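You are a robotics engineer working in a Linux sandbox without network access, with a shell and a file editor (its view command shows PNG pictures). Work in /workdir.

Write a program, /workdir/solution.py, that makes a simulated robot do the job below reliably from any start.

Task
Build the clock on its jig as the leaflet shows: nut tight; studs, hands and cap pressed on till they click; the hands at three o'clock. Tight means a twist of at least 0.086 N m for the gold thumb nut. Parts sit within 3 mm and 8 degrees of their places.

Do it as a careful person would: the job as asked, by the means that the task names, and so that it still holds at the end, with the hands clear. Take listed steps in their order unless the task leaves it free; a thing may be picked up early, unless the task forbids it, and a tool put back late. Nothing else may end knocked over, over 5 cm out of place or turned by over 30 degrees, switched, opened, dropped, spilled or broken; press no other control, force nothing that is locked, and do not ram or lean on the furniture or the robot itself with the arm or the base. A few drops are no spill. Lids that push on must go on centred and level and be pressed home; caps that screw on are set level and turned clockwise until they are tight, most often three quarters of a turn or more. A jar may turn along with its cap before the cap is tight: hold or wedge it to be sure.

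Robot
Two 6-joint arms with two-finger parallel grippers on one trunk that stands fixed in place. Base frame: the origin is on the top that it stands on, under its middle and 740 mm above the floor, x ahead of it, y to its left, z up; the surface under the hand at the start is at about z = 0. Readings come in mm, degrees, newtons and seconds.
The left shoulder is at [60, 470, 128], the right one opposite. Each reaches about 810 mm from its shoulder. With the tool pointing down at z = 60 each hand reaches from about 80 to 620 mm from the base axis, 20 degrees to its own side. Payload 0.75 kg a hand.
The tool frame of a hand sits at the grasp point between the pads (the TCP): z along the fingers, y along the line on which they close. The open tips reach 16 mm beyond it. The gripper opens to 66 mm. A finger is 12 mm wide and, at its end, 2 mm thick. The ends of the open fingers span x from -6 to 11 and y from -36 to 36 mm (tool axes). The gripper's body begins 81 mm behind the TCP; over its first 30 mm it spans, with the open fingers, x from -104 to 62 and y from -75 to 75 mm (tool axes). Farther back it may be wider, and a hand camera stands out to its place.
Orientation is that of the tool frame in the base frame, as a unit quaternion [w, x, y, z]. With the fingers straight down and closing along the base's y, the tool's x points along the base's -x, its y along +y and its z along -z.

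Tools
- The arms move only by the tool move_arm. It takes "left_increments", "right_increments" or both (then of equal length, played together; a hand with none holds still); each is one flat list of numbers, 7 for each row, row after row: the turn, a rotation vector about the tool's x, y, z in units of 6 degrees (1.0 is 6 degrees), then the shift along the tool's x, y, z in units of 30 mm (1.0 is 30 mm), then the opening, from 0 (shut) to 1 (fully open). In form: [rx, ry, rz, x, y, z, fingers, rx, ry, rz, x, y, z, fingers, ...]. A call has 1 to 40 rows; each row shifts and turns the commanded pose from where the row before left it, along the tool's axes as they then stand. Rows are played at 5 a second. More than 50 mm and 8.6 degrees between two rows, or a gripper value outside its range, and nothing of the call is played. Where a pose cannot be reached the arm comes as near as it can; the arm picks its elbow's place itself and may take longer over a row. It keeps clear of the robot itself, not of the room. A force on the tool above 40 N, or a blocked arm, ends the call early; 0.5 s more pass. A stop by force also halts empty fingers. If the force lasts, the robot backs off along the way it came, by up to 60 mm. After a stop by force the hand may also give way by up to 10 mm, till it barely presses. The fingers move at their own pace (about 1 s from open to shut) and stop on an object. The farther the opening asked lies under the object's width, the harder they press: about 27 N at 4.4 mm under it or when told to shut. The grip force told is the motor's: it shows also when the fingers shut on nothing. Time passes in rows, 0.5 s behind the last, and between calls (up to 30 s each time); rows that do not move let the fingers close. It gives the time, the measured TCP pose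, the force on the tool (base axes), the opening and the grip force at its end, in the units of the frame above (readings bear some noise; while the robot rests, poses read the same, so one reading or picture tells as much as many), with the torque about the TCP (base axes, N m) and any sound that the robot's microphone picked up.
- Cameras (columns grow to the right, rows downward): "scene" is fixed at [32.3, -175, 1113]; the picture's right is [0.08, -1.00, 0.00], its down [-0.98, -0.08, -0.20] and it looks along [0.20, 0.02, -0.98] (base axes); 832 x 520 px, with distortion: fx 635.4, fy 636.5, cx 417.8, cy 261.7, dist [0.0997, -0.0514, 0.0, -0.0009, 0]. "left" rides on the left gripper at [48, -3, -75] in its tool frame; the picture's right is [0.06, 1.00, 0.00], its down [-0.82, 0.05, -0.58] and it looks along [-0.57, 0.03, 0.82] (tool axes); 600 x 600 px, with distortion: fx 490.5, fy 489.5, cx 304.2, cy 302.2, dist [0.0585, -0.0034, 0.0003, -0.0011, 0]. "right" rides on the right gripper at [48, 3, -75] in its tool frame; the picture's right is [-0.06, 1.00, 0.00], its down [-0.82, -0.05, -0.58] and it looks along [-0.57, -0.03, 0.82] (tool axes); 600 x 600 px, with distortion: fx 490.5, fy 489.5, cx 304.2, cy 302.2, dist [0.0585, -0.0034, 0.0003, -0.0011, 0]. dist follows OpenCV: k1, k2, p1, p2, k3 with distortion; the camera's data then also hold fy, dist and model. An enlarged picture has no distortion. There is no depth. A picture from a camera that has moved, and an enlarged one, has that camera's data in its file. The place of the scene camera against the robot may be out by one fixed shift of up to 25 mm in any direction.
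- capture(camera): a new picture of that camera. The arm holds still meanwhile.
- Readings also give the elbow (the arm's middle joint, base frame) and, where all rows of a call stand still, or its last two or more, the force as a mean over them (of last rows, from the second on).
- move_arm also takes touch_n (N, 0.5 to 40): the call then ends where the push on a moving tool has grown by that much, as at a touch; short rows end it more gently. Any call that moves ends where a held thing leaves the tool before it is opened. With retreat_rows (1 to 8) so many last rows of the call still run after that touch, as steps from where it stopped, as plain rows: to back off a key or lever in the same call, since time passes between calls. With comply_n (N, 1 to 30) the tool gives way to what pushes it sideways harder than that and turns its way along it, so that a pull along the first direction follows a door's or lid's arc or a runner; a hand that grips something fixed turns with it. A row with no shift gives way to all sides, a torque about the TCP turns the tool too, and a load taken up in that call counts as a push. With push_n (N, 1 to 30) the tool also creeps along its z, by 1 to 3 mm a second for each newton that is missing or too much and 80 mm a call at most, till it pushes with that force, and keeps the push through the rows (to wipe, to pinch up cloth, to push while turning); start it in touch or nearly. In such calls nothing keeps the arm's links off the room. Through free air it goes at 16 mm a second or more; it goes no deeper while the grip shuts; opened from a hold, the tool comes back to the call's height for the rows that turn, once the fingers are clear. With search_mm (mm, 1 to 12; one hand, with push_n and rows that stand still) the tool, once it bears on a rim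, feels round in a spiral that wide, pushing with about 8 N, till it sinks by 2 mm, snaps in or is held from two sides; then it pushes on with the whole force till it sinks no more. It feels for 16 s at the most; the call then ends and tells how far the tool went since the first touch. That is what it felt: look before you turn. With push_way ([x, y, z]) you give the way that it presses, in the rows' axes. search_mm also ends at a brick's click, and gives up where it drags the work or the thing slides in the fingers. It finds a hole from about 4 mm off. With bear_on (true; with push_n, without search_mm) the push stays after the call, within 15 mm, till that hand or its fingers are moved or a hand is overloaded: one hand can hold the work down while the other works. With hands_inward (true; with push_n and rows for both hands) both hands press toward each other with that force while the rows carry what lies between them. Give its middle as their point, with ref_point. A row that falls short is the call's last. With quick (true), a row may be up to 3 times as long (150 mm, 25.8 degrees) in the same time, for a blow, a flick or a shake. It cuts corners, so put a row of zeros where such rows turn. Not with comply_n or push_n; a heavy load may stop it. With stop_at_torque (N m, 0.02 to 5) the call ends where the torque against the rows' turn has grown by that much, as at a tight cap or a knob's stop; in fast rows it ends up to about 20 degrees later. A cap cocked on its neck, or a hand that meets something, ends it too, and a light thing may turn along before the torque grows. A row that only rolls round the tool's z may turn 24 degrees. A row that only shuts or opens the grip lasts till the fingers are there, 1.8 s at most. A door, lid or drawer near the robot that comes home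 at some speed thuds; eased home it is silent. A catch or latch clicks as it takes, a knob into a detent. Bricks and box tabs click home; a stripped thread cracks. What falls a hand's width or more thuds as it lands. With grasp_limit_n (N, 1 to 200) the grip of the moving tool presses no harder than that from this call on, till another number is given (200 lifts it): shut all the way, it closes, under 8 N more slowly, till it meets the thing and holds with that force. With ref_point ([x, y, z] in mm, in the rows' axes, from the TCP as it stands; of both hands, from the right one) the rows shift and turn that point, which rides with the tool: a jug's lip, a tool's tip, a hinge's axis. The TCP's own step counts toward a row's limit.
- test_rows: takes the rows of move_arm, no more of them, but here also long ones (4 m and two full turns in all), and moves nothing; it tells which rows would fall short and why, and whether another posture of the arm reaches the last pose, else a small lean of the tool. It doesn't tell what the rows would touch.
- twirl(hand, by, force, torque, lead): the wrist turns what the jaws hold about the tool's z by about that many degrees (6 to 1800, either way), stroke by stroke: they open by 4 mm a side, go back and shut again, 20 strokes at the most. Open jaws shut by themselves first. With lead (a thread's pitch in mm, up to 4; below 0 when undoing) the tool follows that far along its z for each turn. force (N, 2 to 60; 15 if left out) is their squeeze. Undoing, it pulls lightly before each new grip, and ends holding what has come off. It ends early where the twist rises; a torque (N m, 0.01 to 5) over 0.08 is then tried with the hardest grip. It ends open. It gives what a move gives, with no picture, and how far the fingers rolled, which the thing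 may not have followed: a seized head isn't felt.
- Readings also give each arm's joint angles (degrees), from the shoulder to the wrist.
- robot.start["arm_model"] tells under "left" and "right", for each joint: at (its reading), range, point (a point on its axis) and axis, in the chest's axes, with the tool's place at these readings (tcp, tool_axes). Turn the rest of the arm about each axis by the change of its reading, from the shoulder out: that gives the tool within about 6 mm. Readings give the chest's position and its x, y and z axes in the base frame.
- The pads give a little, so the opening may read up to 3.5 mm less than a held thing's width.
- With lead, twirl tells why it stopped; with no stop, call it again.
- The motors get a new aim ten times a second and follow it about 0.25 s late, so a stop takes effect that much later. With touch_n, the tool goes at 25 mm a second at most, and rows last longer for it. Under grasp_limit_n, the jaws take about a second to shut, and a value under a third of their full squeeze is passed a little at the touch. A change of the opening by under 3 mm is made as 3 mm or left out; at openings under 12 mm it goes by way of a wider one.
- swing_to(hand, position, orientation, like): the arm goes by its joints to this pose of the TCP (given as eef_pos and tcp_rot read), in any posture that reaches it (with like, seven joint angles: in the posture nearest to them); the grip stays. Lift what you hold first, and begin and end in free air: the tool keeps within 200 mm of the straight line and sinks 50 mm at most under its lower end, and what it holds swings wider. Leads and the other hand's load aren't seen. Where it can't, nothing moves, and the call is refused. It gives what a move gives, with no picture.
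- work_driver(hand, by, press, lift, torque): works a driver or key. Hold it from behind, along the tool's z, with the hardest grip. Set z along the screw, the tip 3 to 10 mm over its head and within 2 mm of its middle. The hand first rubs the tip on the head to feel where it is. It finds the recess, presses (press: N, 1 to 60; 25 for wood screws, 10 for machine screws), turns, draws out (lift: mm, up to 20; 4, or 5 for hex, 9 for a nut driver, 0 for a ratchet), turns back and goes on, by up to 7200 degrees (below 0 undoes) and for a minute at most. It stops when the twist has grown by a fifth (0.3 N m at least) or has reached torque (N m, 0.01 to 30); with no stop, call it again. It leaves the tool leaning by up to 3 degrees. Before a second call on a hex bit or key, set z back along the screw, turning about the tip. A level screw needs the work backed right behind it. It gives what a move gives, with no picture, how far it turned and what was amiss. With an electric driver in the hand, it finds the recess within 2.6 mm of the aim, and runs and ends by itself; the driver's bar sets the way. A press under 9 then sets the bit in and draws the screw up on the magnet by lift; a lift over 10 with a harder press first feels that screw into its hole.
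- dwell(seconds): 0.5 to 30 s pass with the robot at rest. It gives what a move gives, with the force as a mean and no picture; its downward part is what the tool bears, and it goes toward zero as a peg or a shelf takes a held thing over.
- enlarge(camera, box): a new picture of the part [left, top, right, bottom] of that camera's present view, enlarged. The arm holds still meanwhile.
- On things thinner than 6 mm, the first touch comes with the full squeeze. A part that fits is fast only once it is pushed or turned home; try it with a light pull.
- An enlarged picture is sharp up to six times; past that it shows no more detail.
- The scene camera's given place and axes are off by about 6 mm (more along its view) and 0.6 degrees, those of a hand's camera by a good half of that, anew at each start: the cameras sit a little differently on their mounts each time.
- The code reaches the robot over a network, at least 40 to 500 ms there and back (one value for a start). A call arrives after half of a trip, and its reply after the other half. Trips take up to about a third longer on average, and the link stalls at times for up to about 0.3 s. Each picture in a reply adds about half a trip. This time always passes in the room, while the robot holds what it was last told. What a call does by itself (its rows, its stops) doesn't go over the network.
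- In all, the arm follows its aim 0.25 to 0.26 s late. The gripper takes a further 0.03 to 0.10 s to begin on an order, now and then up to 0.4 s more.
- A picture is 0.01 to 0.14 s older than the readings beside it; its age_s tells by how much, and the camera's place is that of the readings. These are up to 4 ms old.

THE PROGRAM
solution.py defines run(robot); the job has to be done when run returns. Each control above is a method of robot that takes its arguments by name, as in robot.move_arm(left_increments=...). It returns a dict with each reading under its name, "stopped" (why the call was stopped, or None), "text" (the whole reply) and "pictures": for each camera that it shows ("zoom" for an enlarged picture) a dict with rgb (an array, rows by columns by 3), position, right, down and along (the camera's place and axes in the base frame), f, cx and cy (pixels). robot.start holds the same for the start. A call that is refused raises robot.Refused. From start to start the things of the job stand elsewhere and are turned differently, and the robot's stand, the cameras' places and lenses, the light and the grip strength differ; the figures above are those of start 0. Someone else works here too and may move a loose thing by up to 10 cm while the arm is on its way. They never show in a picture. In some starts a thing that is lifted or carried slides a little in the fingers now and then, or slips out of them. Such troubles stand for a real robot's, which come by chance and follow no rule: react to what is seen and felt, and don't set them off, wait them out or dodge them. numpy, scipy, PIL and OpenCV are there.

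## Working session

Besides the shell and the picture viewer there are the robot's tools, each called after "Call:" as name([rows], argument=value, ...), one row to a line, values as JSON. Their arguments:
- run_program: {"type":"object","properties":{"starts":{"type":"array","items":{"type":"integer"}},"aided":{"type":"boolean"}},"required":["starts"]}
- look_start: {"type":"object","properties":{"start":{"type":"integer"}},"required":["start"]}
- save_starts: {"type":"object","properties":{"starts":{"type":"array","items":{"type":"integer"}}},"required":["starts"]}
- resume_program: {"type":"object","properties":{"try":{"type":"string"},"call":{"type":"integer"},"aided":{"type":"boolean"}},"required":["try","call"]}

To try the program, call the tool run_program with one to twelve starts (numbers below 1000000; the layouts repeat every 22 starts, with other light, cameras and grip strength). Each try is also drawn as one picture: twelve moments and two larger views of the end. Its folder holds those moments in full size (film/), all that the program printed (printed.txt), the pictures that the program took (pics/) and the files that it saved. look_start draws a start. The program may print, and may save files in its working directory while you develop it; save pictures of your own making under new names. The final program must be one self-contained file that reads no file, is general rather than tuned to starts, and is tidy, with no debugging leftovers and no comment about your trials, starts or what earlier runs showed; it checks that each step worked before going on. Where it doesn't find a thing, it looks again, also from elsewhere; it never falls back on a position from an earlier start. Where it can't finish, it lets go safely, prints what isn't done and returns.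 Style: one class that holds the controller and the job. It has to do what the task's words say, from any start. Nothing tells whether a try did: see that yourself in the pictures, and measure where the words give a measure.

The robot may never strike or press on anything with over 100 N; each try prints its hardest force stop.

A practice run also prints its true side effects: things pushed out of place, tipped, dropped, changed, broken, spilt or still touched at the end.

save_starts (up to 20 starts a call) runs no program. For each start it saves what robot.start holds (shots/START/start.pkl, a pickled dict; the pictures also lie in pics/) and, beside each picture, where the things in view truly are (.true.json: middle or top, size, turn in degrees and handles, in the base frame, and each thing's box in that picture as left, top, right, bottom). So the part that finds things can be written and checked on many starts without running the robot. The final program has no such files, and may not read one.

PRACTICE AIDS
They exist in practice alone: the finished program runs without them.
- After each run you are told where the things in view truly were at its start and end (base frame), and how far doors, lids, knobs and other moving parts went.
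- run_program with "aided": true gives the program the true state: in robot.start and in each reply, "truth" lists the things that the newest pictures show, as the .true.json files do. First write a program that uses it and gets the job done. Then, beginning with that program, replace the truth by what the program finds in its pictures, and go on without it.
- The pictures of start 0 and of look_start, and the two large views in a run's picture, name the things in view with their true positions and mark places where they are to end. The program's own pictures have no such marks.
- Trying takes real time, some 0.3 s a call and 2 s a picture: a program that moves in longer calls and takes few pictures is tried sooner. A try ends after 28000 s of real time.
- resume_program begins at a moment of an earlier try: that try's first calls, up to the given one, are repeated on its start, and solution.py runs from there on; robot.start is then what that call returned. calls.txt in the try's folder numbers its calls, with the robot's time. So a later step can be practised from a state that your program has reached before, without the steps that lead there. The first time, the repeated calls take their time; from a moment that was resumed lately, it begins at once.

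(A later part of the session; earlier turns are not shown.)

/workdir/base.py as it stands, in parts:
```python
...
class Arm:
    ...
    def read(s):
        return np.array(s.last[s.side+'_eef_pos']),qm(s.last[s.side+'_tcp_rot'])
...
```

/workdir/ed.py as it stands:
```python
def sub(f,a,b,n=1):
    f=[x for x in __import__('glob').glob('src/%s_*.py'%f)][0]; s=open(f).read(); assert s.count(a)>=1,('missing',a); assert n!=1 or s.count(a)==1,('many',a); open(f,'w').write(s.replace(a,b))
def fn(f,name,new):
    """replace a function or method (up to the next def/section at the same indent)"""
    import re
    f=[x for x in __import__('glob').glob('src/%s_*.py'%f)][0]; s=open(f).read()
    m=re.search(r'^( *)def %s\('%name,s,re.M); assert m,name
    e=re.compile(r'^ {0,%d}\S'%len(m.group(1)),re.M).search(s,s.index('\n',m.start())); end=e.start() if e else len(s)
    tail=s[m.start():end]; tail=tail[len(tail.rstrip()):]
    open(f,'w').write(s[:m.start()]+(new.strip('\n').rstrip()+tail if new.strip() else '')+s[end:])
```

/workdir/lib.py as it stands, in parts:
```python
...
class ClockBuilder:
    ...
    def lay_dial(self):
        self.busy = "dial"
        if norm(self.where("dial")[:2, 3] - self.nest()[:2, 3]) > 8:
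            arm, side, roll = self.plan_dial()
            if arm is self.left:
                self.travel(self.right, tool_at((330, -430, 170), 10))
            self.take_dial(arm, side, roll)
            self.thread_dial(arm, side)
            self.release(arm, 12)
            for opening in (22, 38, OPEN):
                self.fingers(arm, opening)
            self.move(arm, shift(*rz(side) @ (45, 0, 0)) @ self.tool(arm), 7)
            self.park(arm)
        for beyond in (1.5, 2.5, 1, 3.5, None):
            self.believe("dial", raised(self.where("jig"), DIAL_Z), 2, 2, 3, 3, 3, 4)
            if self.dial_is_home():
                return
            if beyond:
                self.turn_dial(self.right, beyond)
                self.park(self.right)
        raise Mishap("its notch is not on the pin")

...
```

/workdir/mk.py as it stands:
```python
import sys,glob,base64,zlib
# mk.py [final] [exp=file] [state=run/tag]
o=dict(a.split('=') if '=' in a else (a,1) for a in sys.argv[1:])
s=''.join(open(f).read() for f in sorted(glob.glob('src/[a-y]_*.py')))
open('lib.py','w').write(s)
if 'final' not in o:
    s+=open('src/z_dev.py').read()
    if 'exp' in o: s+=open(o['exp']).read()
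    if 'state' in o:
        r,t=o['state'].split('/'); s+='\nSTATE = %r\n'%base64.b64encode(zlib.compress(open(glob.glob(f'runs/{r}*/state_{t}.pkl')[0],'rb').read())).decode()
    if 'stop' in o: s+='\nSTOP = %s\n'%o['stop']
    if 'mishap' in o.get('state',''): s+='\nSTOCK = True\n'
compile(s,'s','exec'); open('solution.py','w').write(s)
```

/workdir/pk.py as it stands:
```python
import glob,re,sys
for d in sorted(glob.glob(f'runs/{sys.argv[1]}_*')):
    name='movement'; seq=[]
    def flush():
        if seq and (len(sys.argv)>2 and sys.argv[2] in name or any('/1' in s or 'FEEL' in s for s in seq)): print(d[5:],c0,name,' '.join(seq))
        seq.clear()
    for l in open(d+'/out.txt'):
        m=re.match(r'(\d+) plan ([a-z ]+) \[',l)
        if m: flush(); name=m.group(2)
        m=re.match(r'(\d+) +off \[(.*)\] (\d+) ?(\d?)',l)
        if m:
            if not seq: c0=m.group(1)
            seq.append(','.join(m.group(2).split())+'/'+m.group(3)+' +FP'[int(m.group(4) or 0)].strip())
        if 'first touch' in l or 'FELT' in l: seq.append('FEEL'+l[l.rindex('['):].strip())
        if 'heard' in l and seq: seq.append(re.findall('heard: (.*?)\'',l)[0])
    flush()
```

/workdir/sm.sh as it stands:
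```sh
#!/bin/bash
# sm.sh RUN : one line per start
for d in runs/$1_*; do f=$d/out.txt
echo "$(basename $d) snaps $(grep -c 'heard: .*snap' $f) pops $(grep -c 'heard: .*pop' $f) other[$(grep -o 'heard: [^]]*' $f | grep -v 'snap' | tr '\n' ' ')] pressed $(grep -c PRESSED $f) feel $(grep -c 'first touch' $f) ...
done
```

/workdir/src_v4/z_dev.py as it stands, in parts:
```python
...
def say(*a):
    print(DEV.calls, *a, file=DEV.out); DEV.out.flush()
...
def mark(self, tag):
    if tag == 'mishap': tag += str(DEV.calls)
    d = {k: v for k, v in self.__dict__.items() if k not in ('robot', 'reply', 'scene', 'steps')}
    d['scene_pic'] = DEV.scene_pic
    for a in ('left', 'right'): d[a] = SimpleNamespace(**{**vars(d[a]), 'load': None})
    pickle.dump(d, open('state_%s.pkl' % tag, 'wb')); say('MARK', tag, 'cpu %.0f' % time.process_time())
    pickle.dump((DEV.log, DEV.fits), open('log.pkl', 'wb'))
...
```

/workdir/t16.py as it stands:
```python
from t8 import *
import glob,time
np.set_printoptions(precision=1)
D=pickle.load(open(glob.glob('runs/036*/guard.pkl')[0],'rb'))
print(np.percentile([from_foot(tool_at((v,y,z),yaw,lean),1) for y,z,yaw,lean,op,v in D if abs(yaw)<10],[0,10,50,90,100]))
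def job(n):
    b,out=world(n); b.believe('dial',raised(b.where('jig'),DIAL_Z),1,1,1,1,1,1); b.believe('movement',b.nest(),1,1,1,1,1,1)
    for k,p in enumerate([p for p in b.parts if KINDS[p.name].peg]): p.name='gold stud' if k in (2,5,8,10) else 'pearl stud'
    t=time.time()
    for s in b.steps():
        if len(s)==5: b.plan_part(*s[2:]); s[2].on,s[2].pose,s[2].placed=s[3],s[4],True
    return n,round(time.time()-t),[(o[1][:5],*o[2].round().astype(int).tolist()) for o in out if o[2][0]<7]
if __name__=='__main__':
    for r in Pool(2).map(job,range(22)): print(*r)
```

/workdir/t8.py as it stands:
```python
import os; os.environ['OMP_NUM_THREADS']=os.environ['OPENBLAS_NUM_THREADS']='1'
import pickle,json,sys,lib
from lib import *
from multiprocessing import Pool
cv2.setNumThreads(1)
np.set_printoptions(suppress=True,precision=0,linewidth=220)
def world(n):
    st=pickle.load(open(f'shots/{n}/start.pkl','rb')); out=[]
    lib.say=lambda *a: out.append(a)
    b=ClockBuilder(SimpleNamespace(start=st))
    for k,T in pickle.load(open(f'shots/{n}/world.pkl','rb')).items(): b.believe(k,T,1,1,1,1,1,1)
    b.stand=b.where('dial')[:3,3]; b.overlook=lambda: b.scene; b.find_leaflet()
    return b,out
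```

```bash
cd /workdir && cat > e.py <<'EOF'
from ed import *
sub('e','(1.5, 2.5, 1, 3.5, None)','(3, 4.5, 6, 3.5, None)')
s=open('mk.py').read()
s=s.replace("compile(s,","if 'final' in o: s=''.join(l for l in s.splitlines(True) if not l.strip().startswith(('say(','mark(')))\ncompile(s,")
open('mk.py','w').write(s)
EOF
python3 e.py; python3 mk.py; python3 t16.py | grep -v '\[\]'
```

```text
[-5.6 -1.3  0.8  2.2  8. ]
3 11 [('pearl', 1, 30, 15, 140)]
20 9 [('pearl', 0, 30, 28, 137)]
```

Call:
run_program(starts=[88,89,92,95,96,97,98,101,102,104,105,107])

```text
start 88: the program ran to its end; ended at 1153 s after 716 calls; force stops 0; side effects: none; picture: runs/042_start88/film.png
truly, at the start (base frame, mm): clock movement middle [436.0, 119.0, 30.0], turned -3.0 degrees; poured dial middle [261.0, -19.0, 43.0], turned -41.0 degrees; rubber washer middle [340.0, -316.0, 22.0], turned 98.0 degrees; steel washer middle [347.0, -369.0, 21.0], turned 98.0 degrees; gold thumb nut middle [354.0, -421.0, 16.0], turned 98.0 degrees; gold stud middle [261.0, -471.0, 14.0], turned 98.0 degrees; gold stud middle [300.0, -418.0, 14.0], turned 98.0 degrees; gold stud middle [203.0, -382.0, 14.0], turned 98.0 degrees; gold stud middle [209.0, -430.0, 14.0], turned 98.0 degrees; pearl stud middle [196.0, -335.0, 14.0], turned 98.0 degrees; pearl stud middle [248.0, -376.0, 14.0], turned 98.0 degrees; pearl stud middle [216.0, -478.0, 14.0], turned 98.0 degrees; pearl stud middle [288.0, -323.0, 14.0], turned 98.0 degrees; pearl stud middle [255.0, -424.0, 14.0], turned 98.0 degrees; pearl stud middle [307.0, -465.0, 14.0], turned 98.0 degrees; pearl stud middle [294.0, -370.0, 14.0], turned 98.0 degrees
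truly, at the end (base frame, mm): clock movement middle [311.0, -185.0, 57.0], turned -90.0 degrees; poured dial middle [297.0, -186.0, 49.0], turned -89.0 degrees; steel washer middle [297.0, -186.0, 53.0], turned 116.0 degrees; gold thumb nut middle [298.0, -185.0, 59.0], turned 88.0 degrees; gold stud middle [298.0, -253.0, 55.0], turned 123.0 degrees; gold stud middle [364.0, -185.0, 55.0], turned 180.0 degrees; gold stud middle [230.0, -187.0, 55.0], turned 145.0 degrees; gold stud middle [296.0, -119.0, 55.0], turned 83.0 degrees; pearl stud middle [330.0, -127.0, 55.0], turned 37.0 degrees; pearl stud middle [239.0, -153.0, 55.0], turned 126.0 degrees; pearl stud middle [355.0, -152.0, 55.0], turned -123.0 degrees; pearl stud middle [355.0, -219.0, 55.0], turned 150.0 degrees; pearl stud middle [263.0, -128.0, 55.0], turned 86.0 degrees; pearl stud middle [264.0, -244.0, 55.0], turned 126.0 degrees; pearl stud middle [331.0, -243.0, 55.0], turned 126.0 degrees; pearl stud middle [239.0, -220.0, 55.0], turned 125.0 degrees

start 89: the program ran to its end; ended at 1019 s after 701 calls; force stops 0; side effects: none; picture: runs/042_start89/film.png
truly, at the start (base frame, mm): clock movement middle [426.0, 31.0, 30.0], turned -1.0 degrees; poured dial middle [265.0, 35.0, 43.0], turned -68.0 degrees; rubber washer middle [353.0, -338.0, 22.0], turned 93.0 degrees; steel washer middle [356.0, -392.0, 21.0], turned 93.0 degrees; gold thumb nut middle [358.0, -444.0, 16.0], turned 93.0 degrees; gold stud middle [261.0, -486.0, 14.0], turned 93.0 degrees; gold stud middle [305.0, -436.0, 14.0], turned 93.0 degrees; gold stud middle [211.0, -392.0, 14.0], turned 93.0 degrees; gold stud middle [213.0, -440.0, 14.0], turned 93.0 degrees; pearl stud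 middle [209.0, -344.0, 14.0], turned 93.0 degrees; pearl stud middle [257.0, -390.0, 14.0], turned 93.0 degrees; pearl stud middle [215.0, -488.0, 14.0], turned 93.0 degrees; pearl stud middle [300.0, -340.0, 14.0], turned 93.0 degrees; pearl stud middle [259.0, -438.0, 14.0], turned 93.0 degrees; pearl stud middle [307.0, -484.0, 14.0], turned 93.0 degrees; pearl stud middle [303.0, -388.0, 14.0], turned 93.0 degrees
truly, at the end (base frame, mm): clock movement middle [361.0, -185.0, 57.0], turned -90.0 degrees; poured dial middle [347.0, -185.0, 49.0], turned -90.0 degrees; steel washer middle [347.0, -185.0, 53.0], turned 119.0 degrees; gold thumb nut middle [348.0, -185.0, 59.0], turned 90.0 degrees; gold stud middle [347.0, -252.0, 55.0], turned 148.0 degrees; gold stud middle [414.0, -185.0, 55.0], turned 169.0 degrees; gold stud middle [280.0, -185.0, 55.0], turned 124.0 degrees; gold stud middle [347.0, -118.0, 55.0], turned 53.0 degrees; pearl stud middle [381.0, -127.0, 55.0], turned 32.0 degrees; pearl stud middle [289.0, -152.0, 55.0], turned 125.0 degrees; pearl stud middle [405.0, -152.0, 55.0], turned -145.0 degrees; pearl stud middle [405.0, -219.0, 55.0], turned 144.0 degrees; pearl stud middle [314.0, -127.0, 55.0], turned 89.0 degrees; pearl stud middle [314.0, -243.0, 55.0], turned 143.0 degrees; pearl stud middle [381.0, -243.0, 55.0], turned 125.0 degrees; pearl stud middle [289.0, -219.0, 55.0], turned 119.0 degrees

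start 92: the program ran to its end; ended at 1088 s after 734 calls; force stops 0; side effects: none; picture: runs/042_start92/film.png
truly, at the start (base frame, mm): clock movement middle [499.0, 105.0, 30.0], turned 22.0 degrees; poured dial middle [288.0, -10.0, 43.0], turned -46.0 degrees; rubber washer middle [358.0, -366.0, 22.0], turned 83.0 degrees; steel washer middle [351.0, -419.0, 21.0], turned 83.0 degrees; gold thumb nut middle [345.0, -471.0, 16.0], turned 83.0 degrees; gold stud middle [242.0, -497.0, 14.0], turned 83.0 degrees; gold stud middle [294.0, -455.0, 14.0], turned 83.0 degrees; gold stud middle [208.0, -396.0, 14.0], turned 83.0 degrees; gold stud middle [202.0, -443.0, 14.0], turned 83.0 degrees; pearl stud middle [214.0, -348.0, 14.0], turned 83.0 degrees; pearl stud middle [254.0, -401.0, 14.0], turned 83.0 degrees; pearl stud middle [197.0, -491.0, 14.0], turned 83.0 degrees; pearl stud middle [305.0, -359.0, 14.0], turned 83.0 degrees; pearl stud middle [248.0, -449.0, 14.0], turned 83.0 degrees; pearl stud middle [288.0, -502.0, 14.0], turned 83.0 degrees; pearl stud middle [300.0, -407.0, 14.0], turned 83.0 degrees
truly, at the end (base frame, mm): clock movement middle [361.0, -185.0, 57.0], turned -90.0 degrees; poured dial middle [347.0, -186.0, 49.0], turned -90.0 degrees; steel washer middle [347.0, -186.0, 53.0], turned 119.0 degrees; gold thumb nut middle [348.0, -185.0, 59.0], turned 86.0 degrees; gold stud middle [348.0, -253.0, 55.0], turned 98.0 degrees; gold stud middle [414.0, -186.0, 55.0], turned 171.0 degrees; gold stud middle [280.0, -186.0, 55.0], turned 79.0 degrees; gold stud middle [347.0, -119.0, 55.0], turned 36.0 degrees; pearl stud middle [380.0, -128.0, 55.0], turned 7.0 degrees; pearl stud middle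 [289.0, -153.0, 55.0], turned 111.0 degrees; pearl stud middle [405.0, -152.0, 55.0], turned -151.0 degrees; pearl stud middle [405.0, -219.0, 55.0], turned 131.0 degrees; pearl stud middle [313.0, -128.0, 55.0], turned 64.0 degrees; pearl stud middle [314.0, -244.0, 55.0], turned 67.0 degrees; pearl stud middle [381.0, -244.0, 55.0], turned 115.0 degrees; pearl stud middle [289.0, -220.0, 55.0], turned 115.0 degrees

start 95: the program ran to its end; ended at 1026 s after 722 calls; force stops 0; side effects: none; picture: runs/042_start95/film.png
truly, at the start (base frame, mm): clock movement middle [448.0, 35.0, 30.0], turned -2.0 degrees; poured dial middle [280.0, 27.0, 43.0], turned -81.0 degrees; rubber washer middle [341.0, -327.0, 22.0], turned 91.0 degrees; steel washer middle [342.0, -381.0, 21.0], turned 91.0 degrees; gold thumb nut middle [343.0, -433.0, 16.0], turned 91.0 degrees; gold stud middle [245.0, -474.0, 14.0], turned 91.0 degrees; gold stud middle [290.0, -425.0, 14.0], turned 91.0 degrees; gold stud middle [197.0, -379.0, 14.0], turned 91.0 degrees; gold stud middle [198.0, -427.0, 14.0], turned 91.0 degrees; pearl stud middle [196.0, -331.0, 14.0], turned 91.0 degrees; pearl stud middle [243.0, -378.0, 14.0], turned 91.0 degrees; pearl stud middle [199.0, -475.0, 14.0], turned 91.0 degrees; pearl stud middle [288.0, -329.0, 14.0], turned 91.0 degrees; pearl stud middle [244.0, -426.0, 14.0], turned 91.0 degrees; pearl stud middle [291.0, -473.0, 14.0], turned 91.0 degrees; pearl stud middle [289.0, -377.0, 14.0], turned 91.0 degrees
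truly, at the end (base frame, mm): clock movement middle [361.0, -185.0, 57.0], turned -90.0 degrees; poured dial middle [347.0, -186.0, 49.0], turned -90.0 degrees; steel washer middle [347.0, -185.0, 53.0], turned 118.0 degrees; gold thumb nut middle [348.0, -185.0, 59.0], turned 93.0 degrees; gold stud middle [347.0, -253.0, 55.0], turned -179.0 degrees; gold stud middle [414.0, -185.0, 55.0], turned 172.0 degrees; gold stud middle [280.0, -186.0, 55.0], turned 112.0 degrees; gold stud middle [347.0, -119.0, 55.0], turned 60.0 degrees; pearl stud middle [380.0, -127.0, 55.0], turned 31.0 degrees; pearl stud middle [289.0, -152.0, 55.0], turned 121.0 degrees; pearl stud middle [405.0, -152.0, 55.0], turned -138.0 degrees; pearl stud middle [405.0, -219.0, 55.0], turned 141.0 degrees; pearl stud middle [313.0, -128.0, 55.0], turned 67.0 degrees; pearl stud middle [314.0, -244.0, 55.0], turned 115.0 degrees; pearl stud middle [381.0, -243.0, 55.0], turned 123.0 degrees; pearl stud middle [289.0, -219.0, 55.0], turned 119.0 degrees

start 96: the program ran to its end; ended at 1021 s after 706 calls; force stops 0; side effects: none; picture: runs/042_start96/film.png
truly, at the start (base frame, mm): clock movement middle [407.0, 14.0, 30.0], turned -19.0 degrees; poured dial middle [190.0, 42.0, 43.0], turned -72.0 degrees; rubber washer middle [351.0, -325.0, 22.0], turned 92.0 degrees; steel washer middle [353.0, -379.0, 21.0], turned 92.0 degrees; gold thumb nut middle [355.0, -431.0, 16.0], turned 92.0 degrees; gold stud middle [257.0, -473.0, 14.0], turned 92.0 degrees; gold stud middle [301.0, -423.0, 14.0], turned 92.0 degrees; gold stud middle [208.0, -379.0, 14.0], turned 92.0 degrees; gold stud middle [209.0, -426.0, 14.0], turned 92.0 degrees; pearl stud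 middle [206.0, -331.0, 14.0], turned 92.0 degrees; pearl stud middle [254.0, -377.0, 14.0], turned 92.0 degrees; pearl stud middle [211.0, -474.0, 14.0], turned 92.0 degrees; pearl stud middle [298.0, -327.0, 14.0], turned 92.0 degrees; pearl stud middle [255.0, -425.0, 14.0], turned 92.0 degrees; pearl stud middle [303.0, -471.0, 14.0], turned 92.0 degrees; pearl stud middle [300.0, -375.0, 14.0], turned 92.0 degrees
truly, at the end (base frame, mm): clock movement middle [311.0, -185.0, 57.0], turned -90.0 degrees; poured dial middle [298.0, -185.0, 49.0], turned -90.0 degrees; steel washer middle [298.0, -185.0, 53.0], turned 117.0 degrees; gold thumb nut middle [298.0, -185.0, 59.0], turned 99.0 degrees; gold stud middle [298.0, -252.0, 55.0], turned 115.0 degrees; gold stud middle [365.0, -185.0, 55.0], turned 173.0 degrees; gold stud middle [231.0, -186.0, 55.0], turned 124.0 degrees; gold stud middle [297.0, -118.0, 55.0], turned 45.0 degrees; pearl stud middle [331.0, -127.0, 55.0], turned 17.0 degrees; pearl stud middle [240.0, -152.0, 55.0], turned 120.0 degrees; pearl stud middle [356.0, -151.0, 55.0], turned -143.0 degrees; pearl stud middle [356.0, -218.0, 55.0], turned 145.0 degrees; pearl stud middle [264.0, -127.0, 55.0], turned 88.0 degrees; pearl stud middle [265.0, -243.0, 55.0], turned 116.0 degrees; pearl stud middle [332.0, -243.0, 55.0], turned 124.0 degrees; pearl stud middle [240.0, -219.0, 55.0], turned 120.0 degrees

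start 97: the program ran to its end; ended at 1128 s after 705 calls; force stops 0; side effects: none; picture: runs/042_start97/film.png
truly, at the start (base frame, mm): clock movement middle [446.0, 33.0, 30.0], turned 21.0 degrees; poured dial middle [214.0, -21.0, 43.0], turned -59.0 degrees; rubber washer middle [410.0, -365.0, 22.0], turned 76.0 degrees; steel washer middle [397.0, -417.0, 21.0], turned 76.0 degrees; gold thumb nut middle [384.0, -468.0, 16.0], turned 76.0 degrees; gold stud middle [279.0, -480.0, 14.0], turned 76.0 degrees; gold stud middle [335.0, -445.0, 14.0], turned 76.0 degrees; gold stud middle [258.0, -376.0, 14.0], turned 76.0 degrees; gold stud middle [246.0, -422.0, 14.0], turned 76.0 degrees; pearl stud middle [269.0, -329.0, 14.0], turned 76.0 degrees; pearl stud middle [302.0, -387.0, 14.0], turned 76.0 degrees; pearl stud middle [234.0, -469.0, 14.0], turned 76.0 degrees; pearl stud middle [359.0, -352.0, 14.0], turned 76.0 degrees; pearl stud middle [290.0, -434.0, 14.0], turned 76.0 degrees; pearl stud middle [323.0, -491.0, 14.0], turned 76.0 degrees; pearl stud middle [347.0, -398.0, 14.0], turned 76.0 degrees
truly, at the end (base frame, mm): clock movement middle [361.0, -185.0, 57.0], turned -90.0 degrees; poured dial middle [347.0, -186.0, 49.0], turned -90.0 degrees; steel washer middle [347.0, -186.0, 53.0], turned 117.0 degrees; gold thumb nut middle [348.0, -185.0, 59.0], turned 88.0 degrees; gold stud middle [347.0, -253.0, 55.0], turned 119.0 degrees; gold stud middle [414.0, -186.0, 55.0], turned 164.0 degrees; gold stud middle [280.0, -186.0, 55.0], turned 108.0 degrees; gold stud middle [347.0, -119.0, 55.0], turned 5.0 degrees; pearl stud middle [380.0, -128.0, 55.0], turned 16.0 degrees; pearl stud middle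 [289.0, -152.0, 55.0], turned 104.0 degrees; pearl stud middle [405.0, -152.0, 55.0], turned -166.0 degrees; pearl stud middle [405.0, -219.0, 55.0], turned 124.0 degrees; pearl stud middle [313.0, -128.0, 55.0], turned 72.0 degrees; pearl stud middle [314.0, -244.0, 55.0], turned 76.0 degrees; pearl stud middle [381.0, -244.0, 55.0], turned 108.0 degrees; pearl stud middle [289.0, -219.0, 55.0], turned 108.0 degrees

start 98: the program ran to its end; ended at 951 s after 680 calls; force stops 0; side effects: none; picture: runs/042_start98/film.png
truly, at the start (base frame, mm): clock movement middle [408.0, 87.0, 30.0], turned 7.0 degrees; poured dial middle [241.0, 14.0, 43.0], turned -66.0 degrees; rubber washer middle [335.0, -316.0, 22.0], turned 88.0 degrees; steel washer middle [333.0, -370.0, 21.0], turned 88.0 degrees; gold thumb nut middle [331.0, -422.0, 16.0], turned 88.0 degrees; gold stud middle [231.0, -457.0, 14.0], turned 88.0 degrees; gold stud middle [279.0, -410.0, 14.0], turned 88.0 degrees; gold stud middle [188.0, -359.0, 14.0], turned 88.0 degrees; gold stud middle [187.0, -407.0, 14.0], turned 88.0 degrees; pearl stud middle [190.0, -311.0, 14.0], turned 88.0 degrees; pearl stud middle [234.0, -361.0, 14.0], turned 88.0 degrees; pearl stud middle [185.0, -455.0, 14.0], turned 88.0 degrees; pearl stud middle [282.0, -314.0, 14.0], turned 88.0 degrees; pearl stud middle [233.0, -409.0, 14.0], turned 88.0 degrees; pearl stud middle [277.0, -458.0, 14.0], turned 88.0 degrees; pearl stud middle [280.0, -362.0, 14.0], turned 88.0 degrees
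truly, at the end (base frame, mm): clock movement middle [311.0, -185.0, 57.0], turned -90.0 degrees; poured dial middle [298.0, -185.0, 49.0], turned -90.0 degrees; steel washer middle [298.0, -185.0, 53.0], turned 123.0 degrees; gold thumb nut middle [298.0, -185.0, 59.0], turned 98.0 degrees; gold stud middle [298.0, -252.0, 55.0], turned 104.0 degrees; gold stud middle [365.0, -185.0, 55.0], turned 173.0 degrees; gold stud middle [231.0, -185.0, 55.0], turned 127.0 degrees; gold stud middle [297.0, -118.0, 55.0], turned 58.0 degrees; pearl stud middle [331.0, -127.0, 55.0], turned 27.0 degrees; pearl stud middle [239.0, -152.0, 55.0], turned 120.0 degrees; pearl stud middle [355.0, -151.0, 55.0], turned -149.0 degrees; pearl stud middle [356.0, -218.0, 55.0], turned 136.0 degrees; pearl stud middle [264.0, -127.0, 55.0], turned 92.0 degrees; pearl stud middle [264.0, -243.0, 55.0], turned 116.0 degrees; pearl stud middle [331.0, -243.0, 55.0], turned 120.0 degrees; pearl stud middle [240.0, -219.0, 55.0], turned 127.0 degrees

start 101: the program ran to its end; ended at 1069 s after 782 calls; force stops 0; side effects: none; picture: runs/042_start101/film.png
truly, at the start (base frame, mm): clock movement middle [495.0, 90.0, 30.0], turned -10.0 degrees; poured dial middle [202.0, -60.0, 43.0], turned -36.0 degrees; rubber washer middle [420.0, -335.0, 22.0], turned 89.0 degrees; steel washer middle [419.0, -389.0, 21.0], turned 89.0 degrees; gold thumb nut middle [417.0, -441.0, 16.0], turned 89.0 degrees; gold stud middle [317.0, -477.0, 14.0], turned 89.0 degrees; gold stud middle [365.0, -430.0, 14.0], turned 89.0 degrees; gold stud middle [274.0, -380.0, 14.0], turned 89.0 degrees; gold stud middle [273.0, -428.0, 14.0], turned 89.0 degrees; pearl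 stud middle [275.0, -332.0, 14.0], turned 89.0 degrees; pearl stud middle [320.0, -381.0, 14.0], turned 89.0 degrees; pearl stud middle [271.0, -476.0, 14.0], turned 89.0 degrees; pearl stud middle [367.0, -334.0, 14.0], turned 89.0 degrees; pearl stud middle [319.0, -429.0, 14.0], turned 89.0 degrees; pearl stud middle [363.0, -478.0, 14.0], turned 89.0 degrees; pearl stud middle [366.0, -382.0, 14.0], turned 89.0 degrees
truly, at the end (base frame, mm): clock movement middle [361.0, -185.0, 57.0], turned -90.0 degrees; poured dial middle [347.0, -185.0, 49.0], turned -90.0 degrees; steel washer middle [347.0, -185.0, 53.0], turned 116.0 degrees; gold thumb nut middle [348.0, -185.0, 59.0], turned 94.0 degrees; gold stud middle [347.0, -252.0, 55.0], turned 112.0 degrees; gold stud middle [414.0, -185.0, 55.0], turned 165.0 degrees; gold stud middle [280.0, -185.0, 55.0], turned 120.0 degrees; gold stud middle [347.0, -118.0, 55.0], turned 49.0 degrees; pearl stud middle [381.0, -127.0, 55.0], turned 23.0 degrees; pearl stud middle [289.0, -151.0, 55.0], turned 116.0 degrees; pearl stud middle [405.0, -151.0, 55.0], turned -158.0 degrees; pearl stud middle [405.0, -218.0, 55.0], turned 137.0 degrees; pearl stud middle [314.0, -127.0, 55.0], turned 88.0 degrees; pearl stud middle [314.0, -243.0, 55.0], turned 112.0 degrees; pearl stud middle [381.0, -243.0, 55.0], turned 117.0 degrees; pearl stud middle [289.0, -218.0, 55.0], turned 117.0 degrees

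start 102: the program ran to its end; ended at 1011 s after 699 calls; force stops 0; side effects: none; picture: runs/042_start102/film.png
truly, at the start (base frame, mm): clock movement middle [419.0, 54.0, 30.0], turned -8.0 degrees; poured dial middle [249.0, 63.0, 43.0], turned -80.0 degrees; rubber washer middle [344.0, -326.0, 22.0], turned 86.0 degrees; steel washer middle [340.0, -380.0, 21.0], turned 86.0 degrees; gold thumb nut middle [337.0, -432.0, 16.0], turned 86.0 degrees; gold stud middle [235.0, -463.0, 14.0], turned 86.0 degrees; gold stud middle [285.0, -419.0, 14.0], turned 86.0 degrees; gold stud middle [196.0, -364.0, 14.0], turned 86.0 degrees; gold stud middle [193.0, -412.0, 14.0], turned 86.0 degrees; pearl stud middle [199.0, -317.0, 14.0], turned 86.0 degrees; pearl stud middle [242.0, -368.0, 14.0], turned 86.0 degrees; pearl stud middle [190.0, -460.0, 14.0], turned 86.0 degrees; pearl stud middle [291.0, -323.0, 14.0], turned 86.0 degrees; pearl stud middle [239.0, -415.0, 14.0], turned 86.0 degrees; pearl stud middle [281.0, -467.0, 14.0], turned 86.0 degrees; pearl stud middle [288.0, -371.0, 14.0], turned 86.0 degrees
truly, at the end (base frame, mm): clock movement middle [311.0, -185.0, 57.0], turned -90.0 degrees; poured dial middle [297.0, -186.0, 49.0], turned -89.0 degrees; steel washer middle [297.0, -186.0, 53.0], turned 117.0 degrees; gold thumb nut middle [298.0, -185.0, 59.0], turned 95.0 degrees; gold stud middle [298.0, -253.0, 55.0], turned 107.0 degrees; gold stud middle [364.0, -185.0, 55.0], turned 171.0 degrees; gold stud middle [230.0, -187.0, 55.0], turned 114.0 degrees; gold stud middle [297.0, -119.0, 55.0], turned 59.0 degrees; pearl stud middle [330.0, -128.0, 55.0], turned 26.0 degrees; pearl stud middle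 [239.0, -153.0, 55.0], turned 118.0 degrees; pearl stud middle [355.0, -152.0, 55.0], turned -136.0 degrees; pearl stud middle [356.0, -219.0, 55.0], turned 139.0 degrees; pearl stud middle [263.0, -128.0, 55.0], turned 132.0 degrees; pearl stud middle [265.0, -244.0, 55.0], turned 114.0 degrees; pearl stud middle [332.0, -244.0, 55.0], turned 114.0 degrees; pearl stud middle [240.0, -220.0, 55.0], turned 110.0 degrees

start 104: the program ran to its end; ended at 956 s after 708 calls; force stops 0; side effects: none; picture: runs/042_start104/film.png
truly, at the start (base frame, mm): clock movement middle [393.0, 60.0, 30.0], turned 13.0 degrees; poured dial middle [187.0, 26.0, 43.0], turned -51.0 degrees; rubber washer middle [370.0, -371.0, 22.0], turned 83.0 degrees; steel washer middle [364.0, -425.0, 21.0], turned 83.0 degrees; gold thumb nut middle [357.0, -476.0, 16.0], turned 83.0 degrees; gold stud middle [254.0, -502.0, 14.0], turned 83.0 degrees; gold stud middle [306.0, -460.0, 14.0], turned 83.0 degrees; gold stud middle [220.0, -401.0, 14.0], turned 83.0 degrees; gold stud middle [214.0, -448.0, 14.0], turned 83.0 degrees; pearl stud middle [226.0, -353.0, 14.0], turned 83.0 degrees; pearl stud middle [266.0, -407.0, 14.0], turned 83.0 degrees; pearl stud middle [208.0, -496.0, 14.0], turned 83.0 degrees; pearl stud middle [318.0, -365.0, 14.0], turned 83.0 degrees; pearl stud middle [260.0, -454.0, 14.0], turned 83.0 degrees; pearl stud middle [300.0, -508.0, 14.0], turned 83.0 degrees; pearl stud middle [312.0, -412.0, 14.0], turned 83.0 degrees
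truly, at the end (base frame, mm): clock movement middle [361.0, -185.0, 57.0], turned -90.0 degrees; poured dial middle [347.0, -186.0, 49.0], turned -89.0 degrees; steel washer middle [347.0, -186.0, 53.0], turned 116.0 degrees; gold thumb nut middle [348.0, -185.0, 59.0], turned 92.0 degrees; gold stud middle [348.0, -253.0, 55.0], turned 68.0 degrees; gold stud middle [414.0, -185.0, 55.0], turned 172.0 degrees; gold stud middle [280.0, -187.0, 55.0], turned 142.0 degrees; gold stud middle [347.0, -119.0, 55.0], turned 83.0 degrees; pearl stud middle [380.0, -128.0, 55.0], turned 23.0 degrees; pearl stud middle [289.0, -153.0, 55.0], turned 112.0 degrees; pearl stud middle [405.0, -152.0, 55.0], turned -155.0 degrees; pearl stud middle [406.0, -219.0, 55.0], turned 132.0 degrees; pearl stud middle [313.0, -129.0, 55.0], turned 80.0 degrees; pearl stud middle [314.0, -245.0, 55.0], turned 68.0 degrees; pearl stud middle [381.0, -244.0, 55.0], turned 111.0 degrees; pearl stud middle [290.0, -220.0, 55.0], turned 115.0 degrees

start 105: the program ran to its end; ended at 1087 s after 803 calls; force stops 0; side effects: none; picture: runs/042_start105/film.png
truly, at the start (base frame, mm): clock movement middle [418.0, 77.0, 30.0], turned -9.0 degrees; poured dial middle [215.0, 63.0, 43.0], turned -56.0 degrees; rubber washer middle [324.0, -319.0, 22.0], turned 95.0 degrees; steel washer middle [329.0, -372.0, 21.0], turned 95.0 degrees; gold thumb nut middle [333.0, -424.0, 16.0], turned 95.0 degrees; gold stud middle [237.0, -470.0, 14.0], turned 95.0 degrees; gold stud middle [279.0, -419.0, 14.0], turned 95.0 degrees; gold stud middle [184.0, -379.0, 14.0], turned 95.0 degrees; gold stud middle [188.0, -426.0, 14.0], turned 95.0 degrees; pearl stud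 middle [180.0, -331.0, 14.0], turned 95.0 degrees; pearl stud middle [229.0, -375.0, 14.0], turned 95.0 degrees; pearl stud middle [192.0, -474.0, 14.0], turned 95.0 degrees; pearl stud middle [271.0, -323.0, 14.0], turned 95.0 degrees; pearl stud middle [233.0, -422.0, 14.0], turned 95.0 degrees; pearl stud middle [283.0, -466.0, 14.0], turned 95.0 degrees; pearl stud middle [275.0, -371.0, 14.0], turned 95.0 degrees
truly, at the end (base frame, mm): clock movement middle [311.0, -185.0, 57.0], turned -90.0 degrees; poured dial middle [297.0, -185.0, 49.0], turned -90.0 degrees; steel washer middle [297.0, -185.0, 53.0], turned 116.0 degrees; gold thumb nut middle [298.0, -185.0, 59.0], turned 95.0 degrees; gold stud middle [297.0, -252.0, 55.0], turned 119.0 degrees; gold stud middle [364.0, -185.0, 55.0], turned -179.0 degrees; gold stud middle [230.0, -186.0, 55.0], turned 138.0 degrees; gold stud middle [297.0, -118.0, 55.0], turned 52.0 degrees; pearl stud middle [330.0, -127.0, 55.0], turned 19.0 degrees; pearl stud middle [239.0, -152.0, 55.0], turned 141.0 degrees; pearl stud middle [355.0, -152.0, 55.0], turned -135.0 degrees; pearl stud middle [355.0, -219.0, 55.0], turned 148.0 degrees; pearl stud middle [263.0, -128.0, 55.0], turned 95.0 degrees; pearl stud middle [264.0, -244.0, 55.0], turned 123.0 degrees; pearl stud middle [331.0, -243.0, 55.0], turned 128.0 degrees; pearl stud middle [239.0, -219.0, 55.0], turned 133.0 degrees
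minute hand: it slipped out of the fingers

start 107: the program ran to its end; ended at 891 s after 520 calls; force stops 0; side effects: none; picture: runs/042_start107/film.png
truly, at the start (base frame, mm): clock movement middle [481.0, 102.0, 30.0], turned 28.0 degrees; poured dial middle [221.0, 7.0, 43.0], turned -38.0 degrees; rubber washer middle [349.0, -348.0, 22.0], turned 76.0 degrees; steel washer middle [336.0, -401.0, 21.0], turned 76.0 degrees; gold thumb nut middle [323.0, -451.0, 16.0], turned 76.0 degrees; gold stud middle [218.0, -464.0, 14.0], turned 76.0 degrees; gold stud middle [274.0, -429.0, 14.0], turned 76.0 degrees; gold stud middle [196.0, -360.0, 14.0], turned 76.0 degrees; gold stud middle [185.0, -406.0, 14.0], turned 76.0 degrees; pearl stud middle [208.0, -313.0, 14.0], turned 76.0 degrees; pearl stud middle [241.0, -371.0, 14.0], turned 76.0 degrees; pearl stud middle [173.0, -453.0, 14.0], turned 76.0 degrees; pearl stud middle [297.0, -335.0, 14.0], turned 76.0 degrees; pearl stud middle [229.0, -417.0, 14.0], turned 76.0 degrees; pearl stud middle [262.0, -475.0, 14.0], turned 76.0 degrees; pearl stud middle [286.0, -382.0, 14.0], turned 76.0 degrees
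truly, at the end (base frame, mm): clock movement middle [311.0, -185.0, 57.0], turned -90.0 degrees; poured dial middle [297.0, -185.0, 49.0], turned -90.0 degrees; rubber washer middle [298.0, -186.0, 44.0], turned 119.0 degrees; steel washer middle [298.0, -185.0, 53.0], turned 119.0 degrees; gold thumb nut middle [298.0, -185.0, 59.0], turned 85.0 degrees; gold stud middle [298.0, -252.0, 55.0], turned 100.0 degrees; gold stud middle [364.0, -185.0, 55.0], turned 157.0 degrees; gold stud middle [230.0, -185.0, 55.0], turned 104.0 degrees; gold stud middle [185.0, -407.0, 18.0], turned 102.0 degrees; pearl stud middle [208.0, -314.0, 14.0], turned 76.0 degrees; pearl stud middle [241.0, -371.0, 14.0], turned 76.0 degrees; pearl stud middle [173.0, -453.0, 14.0], turned 76.0 degrees; pearl stud middle [297.0, -336.0, 14.0], turned 76.0 degrees; pearl stud middle [229.0, -418.0, 14.0], turned 76.0 degrees; pearl stud middle [262.0, -476.0, 14.0], turned 76.0 degrees; pearl stud middle [285.0, -382.0, 14.0], turned 76.0 degrees
gold stud: it doesn't go on
gold stud: it is not where it was
gold stud: it is not where it was
Stopped: the gold stud was not found. Not done: gold stud, pearl stud, hour hand, minute hand, cap.
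```

```bash
cd /workdir; ./sm.sh 042 | cut -d'|' -f1; for d in runs/042_*; do echo -n "${d:14}: "; grep -E "^[0-9]+ +nut [0-9]" $d/out.txt | tail -3 | awk '{printf "%s:%.2f/%.2f ", $3,$5,$7}' | cut -c1-330;  done; python3 pk.py 042 | grep start107 | cut -c1-1100; grep -E "plan gold|MISHAP" runs/042_start107/out.txt
```

```text
042_start101 snaps 15 pops 0 other[] pressed 2 feel 0 slid 2 wider 0 mis 0 
042_start102 snaps 15 pops 0 other[] pressed 2 feel 0 slid 0 wider 0 mis 0 
042_start104 snaps 15 pops 0 other[] pressed 4 feel 0 slid 1 wider 0 mis 0 
042_start105 snaps 15 pops 0 other[] pressed 7 feel 0 slid 1 wider 0 mis 1 
042_start107 snaps 3 pops 0 other[] pressed 0 feel 0 slid 1 wider 0 mis 3 
042_start88 snaps 15 pops 0 other[] pressed 3 feel 0 slid 0 wider 0 mis 0 
042_start89 snaps 15 pops 0 other[] pressed 3 feel 0 slid 0 wider 1 mis 0 
042_start92 snaps 15 pops 0 other[] pressed 4 feel 0 slid 1 wider 0 mis 0 
042_start95 snaps 15 pops 0 other[] pressed 7 feel 0 slid 0 wider 0 mis 0 
042_start96 snaps 15 pops 0 other[] pressed 3 feel 0 slid 0 wider 0 mis 0 
042_start97 snaps 15 pops 0 other[] pressed 3 feel 0 slid 0 wider 0 mis 0 
042_start98 snaps 15 pops 0 other[] pressed 2 feel 0 slid 0 wider 0 mis 0 
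101: 2176:0.11/0.11 2186:0.14/0.16 2192:0.16/0.25 
102: 2169:0.09/0.13 2179:0.15/0.26 2185:0.15/0.26 
104: 2170:0.07/0.12 2180:0.16/0.26 2186:0.12/0.19 
105: 2176:0.08/0.07 2186:0.07/0.13 2196:0.18/0.28 
107: 2186:0.16/0.23 2192:0.18/0.21 2198:0.19/0.26 
88: 2186:0.13/0.15 2192:0.17/0.21 2198:0.23/0.28 
89: 2189:0.12/0.15 2195:0.16/0.22 2201:0.17/0.29 
92: 2185:0.07/0.11 2195:0.12/0.18 2201:0.19/0.30 
95: 2178:0.09/0.10 2188:0.16/0.20 2194:0.18/0.25 
96: 2176:0.13/0.23 2182:0.12/0.20 2188:0.18/0.23 
97: 2182:0.12/0.23 2188:0.17/0.22 2194:0.17/0.29 
98: 2178:0.16/0.23 2184:0.16/0.19 2190:0.20/0.29 
042_start107 388 gold stud -0.2,0.1,8.5/0 -0.6,0.5,8./0+ -0.1,-0.1,5.1/1 -0.2,0.,5.1/1+ -0.4,-0.2,5.2/1F -1.2,0.9,4.6/2 -1.5,1.,4.4/2 -1.7,1.4,4.4/2+ -3.2,1.7,3.4/2F 0.3,0.7,6.8/3 0.3,0.8,6.8/3+ -1.5,0.5,5.8/3F -0.2,-0.1,6.6/4 -0.3,-0.,6.6/4+ -2.3,-1.1,5.7/4F -2.4,-1.,5.7/4 -3.2,-0.5,4.8/4+ -3.,-0.7,4.9/4F 0.9,-0.7,4.7/5 0.9,-0.5,4.6/5+ -0.,-1.2,4.4/5F -0.1,-1.1,4.2/5 0.,-1.,4.3/5+ -0.1,-1.3,4.3/5F 0.2,0.6,4.5/6 0.2,0.7,4.4/6+ -1.1,-0.3,4.2/6F -0.4,-0.8,4.5/7 -0.3,-0.8,4.1/7 -0.2,-0.6,4./7+ -1.3,-1.5,4.1/7F 1.2,0.3,4.2/8 1.2,0.4,4.1/8 1.,0.6,3.8/8+ 0.3,-0.2,3.7/8F
298 plan gold stud [23.8  0.  18.7 99.7]
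321 plan gold stud [22.4 10.  21.8 45.8]
347 plan gold stud [22.4 10.  22.  50. ]
369 plan gold stud [ 20.7  10.   22.  -20. ]
469 MISHAP gold stud it doesn't go on
473 plan gold stud [ 20.7  10.   22.  -20. ]
475 MISHAP gold stud it is not where it was
492 plan gold stud [ 20.8  10.   22.3 -19.7]
496 MISHAP gold stud it is not where it was
```

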